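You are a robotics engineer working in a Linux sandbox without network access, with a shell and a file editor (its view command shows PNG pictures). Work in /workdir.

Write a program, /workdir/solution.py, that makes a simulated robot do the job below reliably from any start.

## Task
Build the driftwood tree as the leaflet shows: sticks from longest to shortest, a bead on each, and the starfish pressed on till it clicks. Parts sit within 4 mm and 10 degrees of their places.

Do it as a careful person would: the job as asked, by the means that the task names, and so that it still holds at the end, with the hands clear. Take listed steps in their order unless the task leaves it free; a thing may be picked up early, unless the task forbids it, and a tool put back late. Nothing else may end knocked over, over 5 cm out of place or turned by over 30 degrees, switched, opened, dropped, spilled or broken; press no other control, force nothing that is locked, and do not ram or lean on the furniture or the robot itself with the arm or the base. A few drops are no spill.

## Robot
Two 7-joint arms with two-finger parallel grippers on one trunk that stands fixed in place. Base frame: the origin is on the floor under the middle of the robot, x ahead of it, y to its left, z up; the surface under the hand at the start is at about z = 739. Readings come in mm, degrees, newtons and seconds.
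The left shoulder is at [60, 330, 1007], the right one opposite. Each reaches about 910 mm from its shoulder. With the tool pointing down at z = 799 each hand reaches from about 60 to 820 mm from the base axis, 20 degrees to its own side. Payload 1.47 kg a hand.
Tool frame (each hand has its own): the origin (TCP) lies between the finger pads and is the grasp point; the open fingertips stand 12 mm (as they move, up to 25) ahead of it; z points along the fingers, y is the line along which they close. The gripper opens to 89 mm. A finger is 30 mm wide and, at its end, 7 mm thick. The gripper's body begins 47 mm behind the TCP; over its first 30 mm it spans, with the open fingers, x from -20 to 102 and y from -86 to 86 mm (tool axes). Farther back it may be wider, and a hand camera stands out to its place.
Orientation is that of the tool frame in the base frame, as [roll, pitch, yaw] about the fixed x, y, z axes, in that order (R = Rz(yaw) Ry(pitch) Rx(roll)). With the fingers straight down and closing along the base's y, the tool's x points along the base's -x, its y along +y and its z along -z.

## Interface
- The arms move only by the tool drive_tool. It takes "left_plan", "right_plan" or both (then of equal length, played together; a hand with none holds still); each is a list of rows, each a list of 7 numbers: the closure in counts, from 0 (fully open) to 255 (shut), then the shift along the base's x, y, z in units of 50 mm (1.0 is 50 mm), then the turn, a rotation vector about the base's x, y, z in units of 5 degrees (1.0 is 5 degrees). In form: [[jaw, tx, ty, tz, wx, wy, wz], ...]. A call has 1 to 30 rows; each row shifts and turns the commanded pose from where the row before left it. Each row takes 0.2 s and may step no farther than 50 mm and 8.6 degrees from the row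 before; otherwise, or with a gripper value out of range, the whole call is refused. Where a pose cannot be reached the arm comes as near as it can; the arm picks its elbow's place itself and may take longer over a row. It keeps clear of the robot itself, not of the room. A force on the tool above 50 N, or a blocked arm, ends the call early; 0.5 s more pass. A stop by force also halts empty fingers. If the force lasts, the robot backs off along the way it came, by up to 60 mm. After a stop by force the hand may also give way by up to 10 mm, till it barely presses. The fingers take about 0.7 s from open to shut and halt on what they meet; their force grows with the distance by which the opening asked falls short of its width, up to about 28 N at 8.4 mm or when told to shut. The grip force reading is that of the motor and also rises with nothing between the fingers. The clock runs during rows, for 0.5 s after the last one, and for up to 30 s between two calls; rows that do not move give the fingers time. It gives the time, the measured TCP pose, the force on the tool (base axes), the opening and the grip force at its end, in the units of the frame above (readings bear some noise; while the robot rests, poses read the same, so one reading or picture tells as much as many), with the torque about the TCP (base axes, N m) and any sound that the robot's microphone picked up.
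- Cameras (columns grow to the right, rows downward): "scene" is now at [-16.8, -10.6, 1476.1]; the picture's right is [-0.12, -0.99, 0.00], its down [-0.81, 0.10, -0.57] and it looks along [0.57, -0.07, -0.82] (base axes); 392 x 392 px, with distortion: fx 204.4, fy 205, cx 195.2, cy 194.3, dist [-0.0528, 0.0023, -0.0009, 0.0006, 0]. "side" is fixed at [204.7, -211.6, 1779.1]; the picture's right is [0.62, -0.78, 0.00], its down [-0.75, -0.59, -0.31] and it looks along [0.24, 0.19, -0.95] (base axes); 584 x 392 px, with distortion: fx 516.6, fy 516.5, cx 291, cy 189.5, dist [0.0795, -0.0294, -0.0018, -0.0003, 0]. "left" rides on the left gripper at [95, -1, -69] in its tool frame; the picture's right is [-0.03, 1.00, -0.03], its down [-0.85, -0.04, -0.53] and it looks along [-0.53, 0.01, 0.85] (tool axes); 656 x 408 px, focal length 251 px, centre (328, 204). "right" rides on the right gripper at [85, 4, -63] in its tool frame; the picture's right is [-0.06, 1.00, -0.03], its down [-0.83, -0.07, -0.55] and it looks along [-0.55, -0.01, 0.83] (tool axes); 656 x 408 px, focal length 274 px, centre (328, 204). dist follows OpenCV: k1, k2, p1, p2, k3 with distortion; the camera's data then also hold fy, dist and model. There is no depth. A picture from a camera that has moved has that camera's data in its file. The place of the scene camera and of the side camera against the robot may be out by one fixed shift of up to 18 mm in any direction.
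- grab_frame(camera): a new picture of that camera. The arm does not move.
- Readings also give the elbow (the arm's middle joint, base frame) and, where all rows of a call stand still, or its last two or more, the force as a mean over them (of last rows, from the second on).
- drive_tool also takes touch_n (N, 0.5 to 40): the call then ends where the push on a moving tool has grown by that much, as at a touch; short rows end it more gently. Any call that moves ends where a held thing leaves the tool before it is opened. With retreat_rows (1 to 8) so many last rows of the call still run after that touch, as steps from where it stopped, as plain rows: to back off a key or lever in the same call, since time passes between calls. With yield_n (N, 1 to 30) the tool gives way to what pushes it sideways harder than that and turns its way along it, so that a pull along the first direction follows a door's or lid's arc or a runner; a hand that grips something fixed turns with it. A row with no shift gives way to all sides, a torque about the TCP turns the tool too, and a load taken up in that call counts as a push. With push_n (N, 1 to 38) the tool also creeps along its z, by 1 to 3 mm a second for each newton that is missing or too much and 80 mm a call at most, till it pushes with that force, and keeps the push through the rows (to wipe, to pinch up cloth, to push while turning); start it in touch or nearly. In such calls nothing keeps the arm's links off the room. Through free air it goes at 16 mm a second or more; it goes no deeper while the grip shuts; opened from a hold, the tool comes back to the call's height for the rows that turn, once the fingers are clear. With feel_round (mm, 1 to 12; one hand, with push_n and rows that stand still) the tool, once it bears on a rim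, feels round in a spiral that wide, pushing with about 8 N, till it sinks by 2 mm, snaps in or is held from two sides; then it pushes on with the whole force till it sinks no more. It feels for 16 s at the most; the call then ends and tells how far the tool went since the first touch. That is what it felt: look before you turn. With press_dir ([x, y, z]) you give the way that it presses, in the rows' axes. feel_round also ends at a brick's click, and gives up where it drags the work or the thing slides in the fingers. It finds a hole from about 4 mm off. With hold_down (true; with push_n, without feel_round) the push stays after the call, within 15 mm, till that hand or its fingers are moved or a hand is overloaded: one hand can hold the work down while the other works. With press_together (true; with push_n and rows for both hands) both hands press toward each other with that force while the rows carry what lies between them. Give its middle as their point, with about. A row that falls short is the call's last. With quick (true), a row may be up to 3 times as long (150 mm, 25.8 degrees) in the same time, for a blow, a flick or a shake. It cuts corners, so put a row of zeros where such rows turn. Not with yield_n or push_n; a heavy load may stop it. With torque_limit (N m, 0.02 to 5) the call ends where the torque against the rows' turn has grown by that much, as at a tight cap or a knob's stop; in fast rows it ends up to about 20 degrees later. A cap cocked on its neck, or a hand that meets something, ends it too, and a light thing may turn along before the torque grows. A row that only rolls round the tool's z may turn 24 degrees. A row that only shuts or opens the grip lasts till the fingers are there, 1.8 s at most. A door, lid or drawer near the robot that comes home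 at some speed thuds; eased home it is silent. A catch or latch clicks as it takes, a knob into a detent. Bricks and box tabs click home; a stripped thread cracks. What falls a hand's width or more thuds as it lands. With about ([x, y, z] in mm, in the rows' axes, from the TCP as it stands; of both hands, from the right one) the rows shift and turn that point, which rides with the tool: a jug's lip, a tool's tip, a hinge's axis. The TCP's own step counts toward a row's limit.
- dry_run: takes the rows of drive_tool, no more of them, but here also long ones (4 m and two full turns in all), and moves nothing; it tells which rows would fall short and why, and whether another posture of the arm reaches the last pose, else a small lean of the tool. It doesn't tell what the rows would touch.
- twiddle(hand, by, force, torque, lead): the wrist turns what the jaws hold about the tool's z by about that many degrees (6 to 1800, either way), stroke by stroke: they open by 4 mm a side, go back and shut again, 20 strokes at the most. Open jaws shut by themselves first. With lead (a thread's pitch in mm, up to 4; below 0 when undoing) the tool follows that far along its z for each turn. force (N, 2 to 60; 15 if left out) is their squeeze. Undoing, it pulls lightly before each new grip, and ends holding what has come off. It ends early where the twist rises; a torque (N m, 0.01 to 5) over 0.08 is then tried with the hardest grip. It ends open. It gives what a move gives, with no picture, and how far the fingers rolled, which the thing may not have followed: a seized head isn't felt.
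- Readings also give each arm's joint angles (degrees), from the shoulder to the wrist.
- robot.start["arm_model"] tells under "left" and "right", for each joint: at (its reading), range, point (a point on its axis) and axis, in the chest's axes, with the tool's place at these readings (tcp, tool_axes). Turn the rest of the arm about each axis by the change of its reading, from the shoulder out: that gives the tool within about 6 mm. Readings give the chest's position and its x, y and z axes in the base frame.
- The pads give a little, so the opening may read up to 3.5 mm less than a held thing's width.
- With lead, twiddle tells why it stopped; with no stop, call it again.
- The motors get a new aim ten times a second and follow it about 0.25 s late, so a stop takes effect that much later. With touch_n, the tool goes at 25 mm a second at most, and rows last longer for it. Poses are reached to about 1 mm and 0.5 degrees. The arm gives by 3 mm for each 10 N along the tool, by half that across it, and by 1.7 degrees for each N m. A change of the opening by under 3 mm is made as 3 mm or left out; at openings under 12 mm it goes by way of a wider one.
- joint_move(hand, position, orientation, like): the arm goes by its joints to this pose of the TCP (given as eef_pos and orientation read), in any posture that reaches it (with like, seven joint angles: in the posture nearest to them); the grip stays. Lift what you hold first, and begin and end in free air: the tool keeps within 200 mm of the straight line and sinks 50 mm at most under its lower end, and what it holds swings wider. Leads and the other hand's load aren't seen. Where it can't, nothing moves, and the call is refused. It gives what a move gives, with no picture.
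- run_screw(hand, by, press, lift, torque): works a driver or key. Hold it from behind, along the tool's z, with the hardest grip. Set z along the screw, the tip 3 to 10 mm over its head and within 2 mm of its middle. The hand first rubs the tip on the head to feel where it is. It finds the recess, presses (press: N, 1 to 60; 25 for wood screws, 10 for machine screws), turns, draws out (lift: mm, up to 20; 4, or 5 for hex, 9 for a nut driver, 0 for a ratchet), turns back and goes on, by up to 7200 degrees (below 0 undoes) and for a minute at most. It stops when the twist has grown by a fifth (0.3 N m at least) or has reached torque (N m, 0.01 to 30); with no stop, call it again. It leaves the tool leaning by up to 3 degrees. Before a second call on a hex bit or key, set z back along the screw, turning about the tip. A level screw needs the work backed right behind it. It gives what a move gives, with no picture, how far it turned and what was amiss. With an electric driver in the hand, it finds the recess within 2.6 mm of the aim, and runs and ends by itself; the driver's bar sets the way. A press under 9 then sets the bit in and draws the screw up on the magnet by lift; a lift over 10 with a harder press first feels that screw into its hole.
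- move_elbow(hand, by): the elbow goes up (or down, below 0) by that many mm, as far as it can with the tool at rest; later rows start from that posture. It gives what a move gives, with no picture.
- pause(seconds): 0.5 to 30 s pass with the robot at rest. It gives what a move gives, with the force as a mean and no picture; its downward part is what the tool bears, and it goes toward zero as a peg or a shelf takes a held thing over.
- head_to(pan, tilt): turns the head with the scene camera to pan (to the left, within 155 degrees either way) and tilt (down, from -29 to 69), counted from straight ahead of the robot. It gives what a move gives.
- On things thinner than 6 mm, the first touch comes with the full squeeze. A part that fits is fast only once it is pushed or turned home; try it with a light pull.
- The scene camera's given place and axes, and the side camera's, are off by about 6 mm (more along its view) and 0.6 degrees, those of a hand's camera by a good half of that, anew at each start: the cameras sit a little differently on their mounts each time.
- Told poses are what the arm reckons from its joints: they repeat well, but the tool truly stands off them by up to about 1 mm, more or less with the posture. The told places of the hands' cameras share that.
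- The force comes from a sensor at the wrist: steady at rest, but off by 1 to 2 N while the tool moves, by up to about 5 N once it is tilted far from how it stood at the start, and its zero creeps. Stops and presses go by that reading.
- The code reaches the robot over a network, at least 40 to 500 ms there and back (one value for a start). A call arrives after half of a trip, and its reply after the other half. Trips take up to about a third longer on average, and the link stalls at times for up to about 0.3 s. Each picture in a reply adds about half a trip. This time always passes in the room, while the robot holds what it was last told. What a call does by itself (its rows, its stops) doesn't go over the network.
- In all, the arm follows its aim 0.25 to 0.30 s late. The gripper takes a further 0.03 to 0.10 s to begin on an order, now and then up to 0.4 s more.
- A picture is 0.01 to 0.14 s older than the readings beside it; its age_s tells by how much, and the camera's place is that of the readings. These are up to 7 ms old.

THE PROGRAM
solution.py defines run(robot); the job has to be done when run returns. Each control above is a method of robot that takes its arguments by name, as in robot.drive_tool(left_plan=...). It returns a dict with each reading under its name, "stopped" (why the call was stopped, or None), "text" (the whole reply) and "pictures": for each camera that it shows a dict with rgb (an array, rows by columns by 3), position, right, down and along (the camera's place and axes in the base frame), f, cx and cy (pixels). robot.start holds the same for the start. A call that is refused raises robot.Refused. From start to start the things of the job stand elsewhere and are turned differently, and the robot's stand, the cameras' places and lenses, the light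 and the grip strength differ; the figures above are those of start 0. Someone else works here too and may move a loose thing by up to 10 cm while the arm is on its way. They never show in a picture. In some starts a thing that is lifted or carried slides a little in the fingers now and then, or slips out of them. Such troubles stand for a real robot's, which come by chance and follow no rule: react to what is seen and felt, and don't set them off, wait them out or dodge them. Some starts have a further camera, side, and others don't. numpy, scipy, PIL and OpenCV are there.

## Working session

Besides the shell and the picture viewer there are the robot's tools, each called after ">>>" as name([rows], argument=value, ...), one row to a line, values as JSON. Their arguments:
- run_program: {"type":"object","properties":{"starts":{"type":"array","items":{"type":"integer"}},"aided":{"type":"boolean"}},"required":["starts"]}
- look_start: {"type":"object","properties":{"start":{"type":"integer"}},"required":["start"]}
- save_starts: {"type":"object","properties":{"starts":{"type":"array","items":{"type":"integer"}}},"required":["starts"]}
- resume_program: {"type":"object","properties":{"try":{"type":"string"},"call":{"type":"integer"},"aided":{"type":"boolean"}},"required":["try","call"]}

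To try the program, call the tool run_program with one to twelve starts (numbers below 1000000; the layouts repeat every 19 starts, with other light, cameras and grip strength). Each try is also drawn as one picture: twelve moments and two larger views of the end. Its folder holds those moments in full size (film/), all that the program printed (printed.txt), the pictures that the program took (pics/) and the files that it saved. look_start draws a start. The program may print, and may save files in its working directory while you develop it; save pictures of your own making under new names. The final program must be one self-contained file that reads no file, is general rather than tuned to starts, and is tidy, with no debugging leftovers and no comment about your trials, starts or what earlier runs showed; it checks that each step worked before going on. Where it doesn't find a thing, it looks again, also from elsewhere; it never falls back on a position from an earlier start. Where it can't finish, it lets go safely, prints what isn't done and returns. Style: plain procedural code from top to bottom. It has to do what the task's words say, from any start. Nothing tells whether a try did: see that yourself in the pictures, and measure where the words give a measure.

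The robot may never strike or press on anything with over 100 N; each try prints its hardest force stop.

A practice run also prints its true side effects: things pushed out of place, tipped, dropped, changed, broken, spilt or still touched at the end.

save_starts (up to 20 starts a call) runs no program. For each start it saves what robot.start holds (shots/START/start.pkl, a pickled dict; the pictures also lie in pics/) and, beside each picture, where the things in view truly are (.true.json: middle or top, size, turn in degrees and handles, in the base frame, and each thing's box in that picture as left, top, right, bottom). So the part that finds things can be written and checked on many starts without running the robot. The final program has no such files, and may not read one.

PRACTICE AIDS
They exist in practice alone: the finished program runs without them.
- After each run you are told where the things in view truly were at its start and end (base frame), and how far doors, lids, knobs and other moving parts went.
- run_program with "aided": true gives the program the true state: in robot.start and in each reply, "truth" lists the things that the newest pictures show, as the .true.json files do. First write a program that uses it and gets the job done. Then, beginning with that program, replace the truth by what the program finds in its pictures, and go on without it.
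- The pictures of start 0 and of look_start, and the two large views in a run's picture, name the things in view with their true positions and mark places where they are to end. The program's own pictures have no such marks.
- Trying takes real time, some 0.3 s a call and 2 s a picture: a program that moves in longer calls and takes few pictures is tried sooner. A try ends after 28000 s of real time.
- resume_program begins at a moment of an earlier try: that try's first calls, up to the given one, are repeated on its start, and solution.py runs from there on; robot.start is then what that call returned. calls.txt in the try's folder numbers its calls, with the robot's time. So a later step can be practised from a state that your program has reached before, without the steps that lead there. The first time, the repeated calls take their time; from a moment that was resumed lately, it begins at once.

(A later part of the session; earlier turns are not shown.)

```bash
cd /workdir && wc -l src/*.py && cat dev/build.sh && cat src/a_head.py src/b_move.py
```

```text
  102 src/a_head.py
  183 src/b_move.py
  104 src/c_pics.py
  265 src/d_find.py
  295 src/e_plan.py
  117 src/f_look.py
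  205 src/g_act.py
  101 src/h_run.py
   76 src/z_dev.py
 1448 total
#!/bin/bash
# build.sh [clean]
cd /workdir; cat src/[a-y]_*.py > solution.py
if [ "$1" != clean ]; then cat dev/wraps.py src/z_dev.py >> solution.py; fi
python -m py_compile solution.py && wc -l solution.py
"""Builds the driftwood tree: sticks and beads threaded on the rod, the starfish pressed on top.

Lengths are in mm, angles in degrees. A hand's pose is given by the place of the lower corner of
its fingertips, its heading (the level direction in which the fingers lean) and its lean from
straight down. A part is pinched with that corner at its hole; with the hand leaning well over,
the rod passes clear of the gripper and its camera, so the part is led right down to its seat.
"""
from functools import lru_cache
from types import SimpleNamespace as Record

import cv2
import numpy as np
from scipy import ndimage, optimize
from scipy.spatial.transform import Rotation

# The kit at its nominal size; the size of the kit at hand is measured.
PART_COUNT = 15  # seven sticks, each with its bead, and the starfish
STICK_LENGTHS = np.linspace(200, 57, 7)
STICK_TURNS = (0, 24, -19, 14, -21, 16, 1)  # of their middles from the stone's long axis, as in the leaflet's top view
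WIDTH = {"stick": 24.0, "bead": 21.0, "star": 15.0}
HEIGHT = {"stick": 16.0, "bead": 11.4, "star": 71.0}
STONE_SIZE, STONE_HEIGHT = np.array([126.0, 108.0]), 38.0
ROD_RADIUS, ROD_HEIGHT, HOLE_RADIUS = 3.0, 247.0, 3.6
STAR_SPAN, STAR_CENTRE, BLOCK_HEIGHT, SOCKET_DEPTH = 61.0, 40.0, 13.4, 15.5
LEAFLET_SIZE, LEAFLET_SLOPE = (420.0, 297.0), 60.0

# The robot.
HANDS = ("left", "right")
SIDE = {"left": 1, "right": -1}
CORNER = np.array([-15.0, 0.0, 25.0])  # of the fingertips, in the tool frame
FINGERTIPS = np.array([[15.0, 51.8, 11.4], [15.0, -51.8, 11.4]])  # their outer corners on the camera's side, when open
FULL_OPENING = 88.8
GRIP_HEIGHT = 1.2  # of that corner over the underside of a held stick or bead
STAR_GRIP_HEIGHT = 15.5  # and over that of the starfish's socket, clear of the peg of its block
HOVER = 80.0  # height over its grip from which a part is looked at once more
PAD_MIDDLE = {58: 0, 45: 0, 30: 2.5, 15: 6, 0: 15, -15: 24}  # ahead of the corner at a part's height, by lean
UPPER_ARM, FOREARM, WRIST_OFFSET, WRIST_BEHIND, ARM_RADIUS = 298.0, 351.0, 76.0, 272.0, 48.0
FOREARM_KINK, FOREARM_CRANK = 13.0, 52.0  # its angle from the line to the elbow, and its offset along the wrist's hinge
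REACH = 615.0  # from the shoulder to the wrist, with some to spare
SURVEY_POSES = ((400, 230, -120, 22), (430, 70, -60, 42), (560, 230, 0, 32), (380, 330, 50, 32))  # left hand's
UP = np.array([0.0, 0.0, 1.0])
CIRCLE = np.array([[np.cos(angle), np.sin(angle), 0.0] for angle in np.radians(np.arange(0, 360, 15))])

# The part of the room that is mapped: lowest x and y, and extent.
AREA_ORIGIN, AREA_SIZE = np.array([150.0, -580.0]), (760, 1200)
CELL = 2  # of the height maps
CLUTTER_HEIGHT = 45.0  # taken for things that are not of the kit

# Grades of room round a hand, tightest first: the opening over the part's width, the margins
# for the fingers, the hand and the arm, and what the grade adds to the cost of a way.
CLEARANCES = ((5, (-4, 0, 4), 40), (6, (-2, 0, 8), 25), (7, (0, 2, 8), 14), (8, (2, 4, 18), 3.5),
              (14, (2, 8, 18), 1.5), (16, (8, 18, 30), 0))
ELBOW_ROOM = 110.0  # parts this near to one that cannot be gripped are cleared away
DETOUR_COST = 5.0  # of laying a part down and taking it anew


class Trouble(Exception):
    """A step did not go as it should."""


# ---------------------------------------------------------------- geometry

def level(angle):
    """The level unit vector at this angle from the base's x axis."""
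    return np.array([np.cos(np.radians(angle)), np.sin(np.radians(angle)), 0.0])


def bearing(vector):
    return np.degrees(np.arctan2(vector[1], vector[0]))


def wrap(angle, period=360.0):
    return (angle + period / 2) % period - period / 2


def at(xy, z):
    return np.array([xy[0], xy[1], z])


def apart(a, b):
    """Level distance between two places."""
    return np.hypot(a[0] - b[0], a[1] - b[1])


def attitude(heading, lean):
    return Rotation.from_euler("ZY", [heading, -lean], degrees=True).as_matrix() @ np.diag([1.0, -1, -1])


def disc(diameter):
    size = int(diameter) | 1
    return cv2.getStructuringElement(cv2.MORPH_ELLIPSE, (size, size))


def outline(points):
    """Middle, direction, length and mean width of a patch of points, one for each square mm."""
    middle = points.mean(0)
    axis = np.linalg.eigh(np.cov(points.T))[1][:, 1]
    length = np.ptp((points - middle) @ axis)
    return Record(xy=middle, yaw=wrap(bearing(axis), 180), length=length, width=len(points) / length,
                  breadth=np.ptp((points - middle) @ [-axis[1], axis[0]]))


# ---------------------------------------------------------------- moving a hand

def make_arm(robot, name):
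    start = robot.start
    last_joint = start[name + "_joint angles"][6]
    arm = Record(robot=robot, name=name, jaw=0, parked=False, mount=np.zeros(6), table_colour=np.zeros(4, np.float32),
                 heading=SIDE[name] * last_joint,
                 shoulder=np.array(start["chest position"]) + start["arm_model"][name]["point"][0])
    take_readings(arm, start)
    arm.eye = (np.array(start["pictures"][name]["position"]) - arm.tcp) @ arm.axes
    return arm


def take_readings(arm, reply):
    """Notes the hand's state. The heading counts on past half a turn, as the wrist's twist does."""
    arm.tcp = np.array(reply[arm.name + "_eef_pos"], float)
    arm.axes = Rotation.from_euler("xyz", reply[arm.name + "_orientation"], degrees=True).as_matrix()
    arm.corner = arm.tcp + arm.axes @ CORNER
    arm.heading += wrap(bearing(arm.axes[:, 0]) - arm.heading)
    arm.lean = np.degrees(np.arcsin(arm.axes[2, 0]))
    arm.force = np.array(reply.get(arm.name + "_mean force", reply[arm.name + "_contact_force"]), float)
    arm.opening = reply[arm.name + "_gripper_width"]
    arm.heard = str(reply.get("heard") or "")


def pose_of(arm):
    return np.r_[arm.corner, arm.heading, arm.lean]


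def pose_for(arm, corner, heading, lean):
    """A pose as five numbers, its heading taken the way round that twists the wrist least."""
    outward = bearing(corner - arm.shoulder)
    return np.r_[corner, outward + wrap(heading - outward), lean]


def rows_between(start, goal, jaw, step, turn):
    count = int(max(1, np.ceil(np.linalg.norm((goal - start)[:3]) / step), np.ceil(np.hypot(*(goal - start)[3:]) / turn)))
    poses = np.linspace(start, goal, count + 1)
    axes = np.array([attitude(*pose[3:]) for pose in poses])
    shifts = np.diff(poses[:, :3] - axes @ CORNER, axis=0)
    turns = Rotation.from_matrix(axes[1:] @ axes[:-1].transpose(0, 2, 1)).as_rotvec(degrees=True)
    return np.c_[np.full(count, jaw), shifts / 50, turns / 5].tolist()


def drive(arm, rows, touch=None):
    """Plays rows; tells whether a touch of that force, if one is given, ended them."""
    arm.parked = False
    options = {"touch_n": touch} if touch else {}
    for first in range(0, len(rows), 30):
        try:
            reply = arm.robot.drive_tool(**{arm.name + "_plan": rows[first:first + 30]}, **options)
        except arm.robot.Refused as refusal:
            raise Trouble(f"a move was refused: {refusal}")
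        take_readings(arm, reply)
        if arm.jaw == 255 and arm.opening < 5 or "left the tool" in (reply["stopped"] or ""):
            raise Trouble("the fingers are empty")
        if any("out of reach" in key for key in reply):
            raise Trouble("the arm fell short of a pose")
        if reply["stopped"] and not touch:
            raise Trouble(f"a move was stopped: {reply['stopped']}")
        if reply["stopped"]:
            return True
    return False


def rows_along(arm, poses, step=45.0, turn=8.0):
    return [row for start, goal in zip([pose_of(arm)] + poses, poses) for row in rows_between(start, goal, arm.jaw, step, turn)]


def move_to(arm, pose, step=45.0, touch=None):
    return drive(arm, rows_along(arm, [pose], step), touch)


def shift(arm, vector, step=45.0, touch=None):
    return move_to(arm, pose_of(arm) + np.r_[vector, 0, 0], step, touch)


def go_to_height(arm, z, step=45.0, touch=None):
    return shift(arm, UP * (z - arm.corner[2]), step, touch)


def settle_at(arm, corner):
    """Brings the corner to a place nearby, and takes out what the arm misses it by."""
    shift(arm, corner - arm.corner, 30)
    if apart(corner, arm.corner) > 0.7:
        shift(arm, (corner - arm.corner) * 0.6)


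def set_jaw(arm, opening):
    """Sets the opening that the next rows ask for; 0 is the full grip."""
    arm.jaw = int(255 * (1 - opening / FULL_OPENING))


def rest(arm, rows=2):
    drive(arm, [[arm.jaw, 0, 0, 0, 0, 0, 0]] * rows)


def can_reach(arm, poses):
    rows = rows_along(arm, poses, 400, 36)
    try:
        reply = arm.robot.dry_run(**{arm.name + "_plan": rows[:30]})
    except arm.robot.Refused:
        return False
    return not any("fall short" in key for key in reply)


def carry_height(world):
    """A height of the corner at which a hand and its load pass over everything."""
    tree = ROD_HEIGHT + (HEIGHT["star"] - SOCKET_DEPTH if world.topped else 0)
    return world.table + max(tree * world.scale, 255) + 28 + 10 * (world.built == PART_COUNT - 1)


def swing_height(world):
    """The same for a move by the joints, in which the hand may sag."""
    return carry_height(world) + 40


def raised(pose, z):
    return np.r_[pose[:2], z, pose[3:]]


def wrist_of(pose):
    return pose[:3] - attitude(*pose[3:]) @ [CORNER[0], 0, WRIST_BEHIND]


def too_far(arm, pose):
    x, y, z = (arm.shoulder - wrist_of(pose)) @ attitude(*pose[3:])
    return np.hypot(np.hypot(x, y) - WRIST_OFFSET, z) > REACH


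def over(arm, pose, z):
    """The pose at the height z over this one, drawn toward the shoulder as far as the arm's length demands."""
    pose = raised(pose, z)
    while too_far(arm, pose) and apart(wrist_of(pose), arm.shoulder) > 300:
        pose[:3] += 5 * level(bearing(arm.shoulder - wrist_of(pose)))
    return pose


def way_up(arm, pose, z):
    return [over(arm, pose, height) for height in np.linspace(pose[2], z, 4)[1:]]


def rise(arm, z):
    if arm.corner[2] < z - 5:
        drive(arm, rows_along(arm, way_up(arm, pose_of(arm), z)))


def come_down(arm, pose):
    """Goes at the hand's height to over a pose, and down to it."""
    drive(arm, rows_along(arm, way_up(arm, pose, arm.corner[2])[::-1] + [pose]))


def swing_to(world, arm, pose):
    """Takes an empty hand to a pose high up, with the arm unwound and its elbow up; tells whether it got there."""
    rise(arm, swing_height(world))
    axes, side = attitude(*pose[3:]), SIDE[arm.name]
    outward = bearing(wrist_of(pose) - arm.shoulder)
    try:
        reply = arm.robot.joint_move(hand=arm.name, position=(pose[:3] - axes @ CORNER).tolist(),
                                     orientation=Rotation.from_matrix(axes).as_euler("xyz", degrees=True).tolist(),
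                                     like=[-side * outward, -15, 0, 125, 0, 65 - pose[4], side * (pose[3] - outward)])
    except arm.robot.Refused:
        return can_reach(arm, [pose]) and not move_to(arm, pose)
    arm.parked, arm.heading = False, pose[3]
    take_readings(arm, reply)
    if reply["stopped"]:
        raise Trouble(f"a move was stopped: {reply['stopped']}")
    return True


def park(world, arm):
    for x, y in ((400, 470), (480, 420), (420, 330)):
        arm.parked = arm.parked or swing_to(world, arm, np.array([x, SIDE[arm.name] * y, swing_height(world), 0, 28]))
    if not arm.parked:
        raise Trouble("an arm does not get out of the way")


def make_room_for(world, arm):
    for other in world.arms.values():
        if other is not arm:
            park(world, other)
```

```bash
cd /workdir && cat src/c_pics.py src/d_find.py
```

```text
# ---------------------------------------------------------------- pictures

def make_view(arm, picture):
    """A hand camera's picture as channels warm (red over blue), green and light, all logarithmic
    and counted from the table's colour, and a fourth that is 1 where no finger is in the way."""
    red, green, blue = np.log(cv2.GaussianBlur(picture["rgb"].astype(np.float32), (0, 0), 0.6) + 6).transpose(2, 0, 1)
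    view = Record(
        arm=arm, tcp=arm.tcp, axes=arm.axes, corner=arm.corner, heading=arm.heading,
        told_place=np.array(picture["position"], float),
        told_axes=np.array([picture["right"], picture["down"], picture["along"]], float).T,
        lens=np.array([[picture["f"], 0, picture["cx"] - 0.5], [0, picture["f"], picture["cy"] - 0.5], [0, 0, 1]]),
        image=np.dstack([red - blue, green - (red + blue) / 2, (red + green + blue) / 3, np.ones_like(red)]))
    clear = np.ones(red.shape, np.uint8)
    for side in (1, -1):
        inner = arm.opening / 2
        finger = [(x, side * y, z) for x in (-16, 16) for y, z in
                  ((inner, 25), (inner + 9, 25), (inner, -20), (inner + 22, -10), (10, -50), (inner + 45, -50))]
        pixels = project(view, arm.tcp + np.array(finger) @ arm.axes.T)
        cv2.fillConvexPoly(clear, cv2.convexHull(np.int32(pixels)), 0)
    view.image[..., 3] = cv2.erode(clear, disc(15), borderValue=1)
    return view


def camera(view):
    """Place and axes of a view's camera, with the correction found for its mount."""
    mount = view.arm.mount
    return (view.told_place + view.told_axes @ mount[:3],
            view.told_axes @ Rotation.from_rotvec(mount[3:], degrees=True).as_matrix())


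def project(view, points):
    place, axes = camera(view)
    seen = (points - place) @ axes @ view.lens.T
    return seen[..., :2] / np.maximum(seen[..., 2:], 1.0)


def on_level(view, pixels, z):
    """Where the rays through these pixels meet the level z."""
    place, axes = camera(view)
    rays = np.insert(pixels, 2, 1.0, axis=-1) @ np.linalg.inv(view.lens).T @ axes.T
    return place + rays * ((z - place[2]) / rays[..., 2])[..., None]


def sample(view, points):
    """The view's channels at these points of the room; all 0 outside the picture."""
    pixels = project(view, points).astype(np.float32)
    rows = pixels.reshape(-1, pixels.shape[-2], 2)
    values = cv2.remap(view.image, rows, None, cv2.INTER_LINEAR).reshape(*pixels.shape[:-1], 4)
    inside = ((pixels >= 0) & (pixels <= np.array(view.image.shape[1::-1]) - 1)).all(-1)
    return (values - view.arm.table_colour) * inside[..., None]


def lattice(origin, size, z, step=1.0):
    """Points on the level z, rows along x and columns along y."""
    x, y = np.mgrid[0:size[0]:step, 0:size[1]:step].astype(np.float32)
    return np.dstack([x + origin[0], y + origin[1], np.full_like(x, z)])


def learn_table_colour(arm, views, table):
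    """The commonest colour in the middle of the work area, as this arm's camera sees it."""
    arm.table_colour = np.zeros(4, np.float32)
    values = np.vstack([sample(view, lattice((380, -220), (240, 480), table, 4)).reshape(-1, 4) for view in views])
    values = values[values[:, 3] > 0.5]
    colour = np.median(values, 0)
    for _ in range(4):
        colour = np.median(values[np.hypot(*(values - colour)[:, :2].T) < 0.12], 0)
    arm.table_colour[:3] = colour[:3]


def tints(values):
    """How green, blue and pale (wood, stone, white) samples are; 1 is about half way from the table."""
    warm, green, light = values[..., 0], values[..., 1], values[..., 2]
    return {"green": green / 0.25, "blue": -warm / 0.3,
            "white": (warm + 0.25 * np.clip(light, 0, 1) - np.clip(green - 0.1, 0, 1)) / 0.28}


def patches(mask, thinnest):
    """The connected patches of a mask, thin links cut, as arrays of (row, column)."""
    mask = mask.astype(np.uint8)
    gaps, count = ndimage.label(mask == 0)
    mask[(np.bincount(gaps.ravel(), minlength=count + 1) < 150)[gaps]] = 1
    labels, _ = ndimage.label(cv2.morphologyEx(mask, cv2.MORPH_OPEN, disc(thinnest)))
    return [np.argwhere(labels[box] == number + 1) + [box[0].start, box[1].start]
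            for number, box in enumerate(ndimage.find_objects(labels))]


def convex_hull(mask):
    hull = np.zeros(mask.shape, np.uint8)
    return cv2.fillConvexPoly(hull, cv2.convexHull(cv2.findNonZero(np.uint8(mask))), 1) if mask.any() else hull


def surroundings(values, cells, reach):
    """The samples on a band round a patch, up to reach away from it."""
    low = cells.min(0) - reach
    mask = np.zeros(np.ptp(cells, axis=0) + 2 * reach + 1, np.uint8)
    mask[tuple((cells - low).T)] = 1
    band = np.argwhere(cv2.dilate(mask, disc(2 * reach)) > cv2.dilate(mask, disc(2 * reach - 4))) + low
    return values[tuple(np.clip(band, 0, np.array(values.shape[:2]) - 1).T)]


def is_table(values):
    return (np.hypot(values[..., 0], values[..., 1] * 1.3) < 0.19) & (values[..., 3] > 0.5)


# ---------------------------------------------------------------- finding things in pictures

def dark_spot(view, xy, z, reach):
    """The most hole-like spot within reach of xy on the level z, and how much darker it is than all round it."""
    step, half = 0.5, reach + 7
    light = sample(view, lattice(xy - half, (2 * half, 2 * half), z, step))[..., 2]
    light = cv2.GaussianBlur(light, (0, 0), 1.3 / step)
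    around = [np.roll(light, np.int32(np.round(level(a)[:2] * 6.5 / step)), (0, 1)) for a in range(0, 360, 30)]
    inner = np.s_[14:-14, 14:-14]
    depth = (np.mean(around, 0) - light)[inner]
    cell = np.unravel_index(depth.argmax(), depth.shape)
    return xy - reach + np.array(cell) * step, (np.sort(around, 0)[2] - light)[inner][cell]


def spot_parts(view, table):
    """The sticks and beads that lie wholly in view on the table, hole up."""
    z = table + 7
    values = sample(view, lattice(AREA_ORIGIN, AREA_SIZE, z))
    place = camera(view)[0]
    on_table = cv2.erode(convex_hull(bare_table([view], table)), disc(5)) & (values[..., 3] > 0.5)
    found = []
    for colour, tint in tints(values).items():
        for cells in patches((tint > 1) & on_table, 15):
            if not 220 < len(cells) < 10000:
                continue
            part, around = outline(cells + AREA_ORIGIN), surroundings(values, cells, 5)
            slant = (part.xy - place[:2]) / (place[2] - z)
            if around[:, 3].min() < 0.5 or is_table(around).mean() < 0.5 or np.hypot(*slant) > 0.95:
                continue
            part.warm = np.median(values[tuple(cells.T)][:, 0])
            if part.length < 28 + 12 * np.hypot(*slant) and part.warm < 0.55:
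                part.kind, part.colour = "bead", colour
            elif colour == "white" and 0.35 < part.warm < 0.85 and part.length > 48 and part.breadth < 36 + 10 * np.hypot(*slant):
                part.kind, part.colour = "stick", "wood"
                part.length -= 1.5 + 6 * abs(slant @ level(part.yaw)[:2])  # blur and the end faces add this much
            else:
                continue
            part.hole, depth = dark_spot(view, part.xy, table + HEIGHT[part.kind], 6)
            if depth > 0.08 and apart(part.hole, part.xy) < 4.5:
                part.view, part.slant, part.pixel = view, np.hypot(*slant), project(view, at(part.xy, z))
                found.append(part)
    return found


def group_sightings(views, table, within):
    """For each part its sightings in these views, the most upright one first."""
    groups = []
    for part in sorted((part for view in views for part in spot_parts(view, table)), key=lambda part: part.slant):
        same = [group for group in groups if group[0].colour == part.colour and apart(group[0].xy, part.xy) < within]
        if same:
            same[0].append(part)
        else:
            groups.append([part])
    return groups


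def spot_fingertips(views):
    """The pixels at which one camera's views show the outer corners of the open fingertips."""
    step, reach, leg = 0.25, 12, 6
    across, along = np.mgrid[-leg:leg + step:step, -leg:leg + step:step]
    edges = [np.sign(a) * (abs(a) < 1.6) * (b < 0) for a, b in ((across, along), (along, across + 3))]
    across, along = np.mgrid[-reach - leg:reach + leg:step, -reach - leg:reach + leg:step]
    pixels = []
    for tip in FINGERTIPS:
        points = tip + np.dstack([0 * along, np.sign(tip[1]) * across, along])
        light = np.mean([sample(view, view.tcp + points @ view.axes.T)[..., 2] for view in views], 0)
        scores = np.prod([ndimage.correlate(light, edge).clip(0) for edge in edges], 0)
        pixels.append(project(views[0], views[0].tcp + views[0].axes @ points.reshape(-1, 3)[scores.argmax()]))
    return np.array(pixels)


def calibrate(world, views):
    """Finds the table's height and the cameras' mounts that make all sightings of each part agree
    and that put the fingertips where the pictures show them."""
    per_arm = [[view for view in views if view.arm is arm] for arm in world.arms.values()]
    tips = [(own[0], spot_fingertips(own)) for own in per_arm if own]
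    groups = [group for group in group_sightings(views, world.table, 22) if len(group) > 1]
    if len(groups) < 5:
        raise Trouble("too few parts are in sight")

    def misfit(guess):
        world.arms["left"].mount, world.arms["right"].mount, world.table = guess[:6], guess[6:12], guess[12]
        errors = [guess[:12] / np.tile([3, 3, 3, 0.35, 0.35, 0.35], 2)]
        for view, pixels in tips:
            errors.append((project(view, view.tcp + FINGERTIPS @ view.axes.T) - pixels).ravel() / 0.7)
        for group in groups:
            places = np.array([on_level(part.view, part.pixel, world.table + HEIGHT[part.kind] / 2) for part in group])
            errors.append((places - places.mean(0))[:, :2].ravel() / 0.6)
        return np.concatenate(errors)

    rough = optimize.least_squares(misfit, np.r_[np.zeros(12), world.table], loss="soft_l1").x
    misfit(optimize.least_squares(misfit, rough, loss="cauchy").x)


def spot_stone(view, table):
    """The bare stone, if it is wholly in view."""
    z = table + STONE_HEIGHT / 2
    values = sample(view, lattice(AREA_ORIGIN, AREA_SIZE, z))
    for cells in patches((values[..., 0] > 0.16) & (values[..., 3] > 0.5), 41):
        stone, around = outline(cells + AREA_ORIGIN), surroundings(values, cells, 6)
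        if 110 < stone.length < 165 and 90 < stone.breadth and around[:, 3].min() > 0.5 and is_table(around).mean() > 0.7:
            place = camera(view)[0]
            stone.slant, stone.warm = apart(stone.xy, place) / (place[2] - z), np.median(values[tuple(cells.T)][:, 0])
            return stone
    return None


def stone_direction(view, stone, table):
    """The stone's long axis, from both the oval and the squarish part of its outline as seen from above."""
    turns, radii = np.arange(0, 360, 3), np.arange(0.28, 0.6, 0.002) * stone.length
    rays = at(stone.xy, table + STONE_HEIGHT / 2) + radii[:, None] * np.array([[level(stone.yaw + turn)] for turn in turns])
    waves = np.fft.rfft(radii[(sample(view, rays)[..., 0] > 0.16).argmin(1)])
    return stone.yaw - np.degrees(0.65 * np.angle(waves[2]) / 2 + 0.35 * np.clip(np.angle(-waves[4]), -0.6, 0.6) / 4)


def redness(values):
    return values[..., 0] / 2 - values[..., 1]


def star_arms(scale):
    """Points on each of the starfish's five arms about its centre; it spans x and stands along z."""
    arm = np.array([(wide * np.cos(a), thick * np.sin(a), out) for a in np.arange(8) * np.pi / 4
                    for out, wide, thick in ((0, 8, 7), (11, 8, 5.5), (20, 6, 4), (31.5, 2.2, 1.5))])
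    return scale * np.array([Rotation.from_euler("y", 72 * n, degrees=True).apply(arm) for n in range(5)])


def fit_star(views, centre, yaws, scale):
    """Shifts and turns an upright starfish till it covers the orange of the views best."""
    crops, arms = [], star_arms(scale)
    for view in views:
        reach = 50 * scale * view.lens[0, 0] / np.linalg.norm(centre - view.told_place)
        low = np.int32(np.maximum(project(view, centre) - reach, 0))
        high = np.int32(project(view, centre) + reach)
        red = redness(view.image[low[1]:high[1], low[0]:high[0]] - view.arm.table_colour)
        peak = max(np.percentile(red, 98), 0.5)
        crops.append((view, low, np.clip((red / peak - 0.62) / 0.2, 0, 1)))

    def mismatch(guess):
        points = at(guess, centre[2]) + arms @ Rotation.from_euler("z", guess[2], degrees=True).as_matrix().T
        overlaps = []
        for view, low, seen in crops:
            drawn = np.zeros(np.array(seen.shape) * 3, np.uint8)
            for pixels in project(view, points):
                cv2.fillConvexPoly(drawn, cv2.convexHull(np.int32((pixels - low) * 3 + 1.5)), 255)
            drawn = cv2.resize(drawn, seen.shape[::-1], interpolation=cv2.INTER_AREA) / 255
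            overlaps.append(np.minimum(drawn, seen).sum() / (np.maximum(drawn, seen).sum() + 1))
        return 1 - np.mean(overlaps)

    guess = min((np.r_[centre[:2], yaw] for yaw in yaws), key=mismatch)
    for steps in ((4, 4, 12), (-1.5, -1.5, -4)):
        simplex = guess + np.vstack([np.zeros(3), np.diag(steps)])
        guess = optimize.minimize(mismatch, guess, method="Nelder-Mead",
                                  options={"initial_simplex": simplex, "xatol": 0.1, "maxfev": 120}).x
    return Record(kind="star", colour="orange", xy=guess[:2], yaw=guess[2], length=STAR_SPAN * scale,
                  match=1 - mismatch(guess))


def star_foot(world, xy):
    """How high over the table a starfish stands at this place: it is first found on its block."""
    return BLOCK_HEIGHT * world.scale if world.block is None or apart(xy, world.block) < 35 else 0.0


def star_centre(world, xy):
    return at(xy, world.table + star_foot(world, xy) + STAR_CENTRE * world.scale)


def spot_star(views, world):
    """The standing starfish: the most star-shaped of the orange things at its height."""
    step = 3
    points = lattice(AREA_ORIGIN, AREA_SIZE, world.table + (BLOCK_HEIGHT + STAR_CENTRE) * world.scale, step)
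    values = np.array([sample(view, points) for view in views])
    votes = (np.clip((redness(values) - 0.4) / 0.2, 0, 1) * values[..., 3]).sum(0) / (values[..., 3].sum(0) + 1)
    votes = cv2.GaussianBlur(votes, (0, 0), 4 / step)
    fits = []
    for cell in np.argwhere((votes > 0.3) & (votes == ndimage.maximum_filter(votes, 60 // step))):
        point = star_centre(world, points[tuple(cell)])
        clear = [view for view in views if sample(view, point + star_arms(1.4))[..., 3].min() > 0.5]
        clear.sort(key=lambda view: apart(view.told_place, point))
        if clear:
            fits.append(fit_star(clear[:3], point, range(0, 180, 15), world.scale))
    return max((fit for fit in fits if fit.match > 0.6), key=lambda fit: fit.match, default=None)


def rim_contrast(view, centres, radius):
    """Inside less outside all round level circles about these centres: (..., direction, channel)."""
    inside, outside = (sample(view, centres[..., None, :] + (radius + d) * CIRCLE) for d in (-0.7, 0.7))
    return (inside - outside)[..., :3]


def spot_hole_in_hand(views, kind, scale):
    """Where the held part's hole is from the fingertips' corner, ahead and to the left, and how distinct it is."""
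    rims = [(HOLE_RADIUS, HEIGHT[kind]), (HOLE_RADIUS, 0)] + [(WIDTH[kind] / 2, 0.7 * HEIGHT[kind])] * (kind == "bead")
    shifts = lattice((-8, -1.4), (16.1, 2.9), -GRIP_HEIGHT, 0.2)
    scores = []
    for view in views:
        centres = view.corner + shifts @ np.array([level(view.heading), level(view.heading + 90), UP])
        for radius, height in rims:
            edge = np.linalg.norm(rim_contrast(view, centres + height * scale * UP, radius * scale), axis=-1)
            scores.append((edge / (edge + 0.2)).mean(-1))
    scores = np.mean(scores, 0)
    return shifts.reshape(-1, 3)[scores.argmax(), :2].astype(float), scores.max()


def spot_rod_tip(views, guess, reach, scale):
    """The rod's shiny tip, a small bright disc on which the views agree, and how distinct it is.
    The farther from the guess, the more distinct it has to be."""
    step, half = 0.25, reach + 5
    origin = guess[:2] - half
    places = guess + np.mgrid[-reach:reach:step, -reach:reach:step, -7:7:0.5].reshape(3, -1).T
    scores = 0
    for view in views:
        edge = rim_contrast(view, lattice(origin, (2 * half, 2 * half), guess[2], step), ROD_RADIUS * scale)[..., 2]
        cells = (on_level(view, project(view, places), guess[2])[:, :2] - origin) / step
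        scores = scores + ndimage.map_coordinates((edge / (abs(edge) + 0.15)).mean(-1), cells.T, order=1) / len(views)
    best = np.argmax(scores + 0.25 * np.exp(-((places - guess) ** 2).sum(1) / 25))
    return places[best], scores[best]


def bare_table(views, table):
    """The map of where some view shows the table's top, a cell for each square mm."""
    bare = np.zeros(AREA_SIZE, np.uint8)
    for view in views:
        shown = is_table(cv2.blur(sample(view, lattice(AREA_ORIGIN, AREA_SIZE, table + 5)), (3, 3)))
        for cells in patches(shown, 7):
            if len(cells) > 8000:
                bare[tuple(cells.T)] = 1
    labels, _ = ndimage.label(bare)
    return labels == 1 + np.bincount(labels.ravel(), minlength=2)[1:].argmax()


def spot_leaflet(bare, stone):
    """The middle and direction of the leaflet's lower edge: where the bare table ends behind the stone."""
    columns = np.arange(-110, 111) + int(stone.xy[1] - AREA_ORIGIN[1])
    rows = len(bare) - bare[::-1, columns].argmax(0)
    slope = np.median(rows[100:] - rows[:-100]) / 100
    point = AREA_ORIGIN + [np.median(rows - slope * (columns - columns.mean())), columns.mean()]
    yaw = -np.degrees(np.arctan(slope))
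    ends = []
    for side in (90, -90):
        line = point + 25 * level(yaw)[:2] + np.outer(np.arange(400), level(yaw + side)[:2])
        ends.append(line[ndimage.map_coordinates(bare, (line - AREA_ORIGIN).T, order=0).argmax()])
    return Record(xy=np.mean(ends, 0) - 25 * level(yaw)[:2], yaw=yaw)


def on_leaflet(world, across, upward):
    """Points of the leaflet's sheet, given from its left edge and from its lower one."""
    leaflet, slope = world.leaflet, np.radians(LEAFLET_SLOPE)
    up = level(leaflet.yaw) * np.cos(slope) + UP * np.sin(slope)
    return (at(leaflet.xy, world.table + 3) + (across[..., None] - LEAFLET_SIZE[0] / 2) * level(leaflet.yaw - 90)
            + upward[..., None] * up)


def read_bead_colours(view, world):
    """The colour of the bead that each of the leaflet's steps 2 to 8 calls for."""
    upward, across = np.mgrid[-16:16, -22:22]
    colours = []
    for cell in range(1, 8):
        values = sample(view, on_leaflet(world, across + 73 + 100 * (cell % 4), upward + 262 - 88 * (cell // 4)))
        if values[..., 3].mean() < 0.9:
            return None
        values = cv2.GaussianBlur(values - np.median(values, (0, 1)), (0, 0), 2)
        colours.append("green" if values[..., 1].max() > 0.17 else "blue" if values[..., 0].min() < -0.4 else "white")
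    return colours
```

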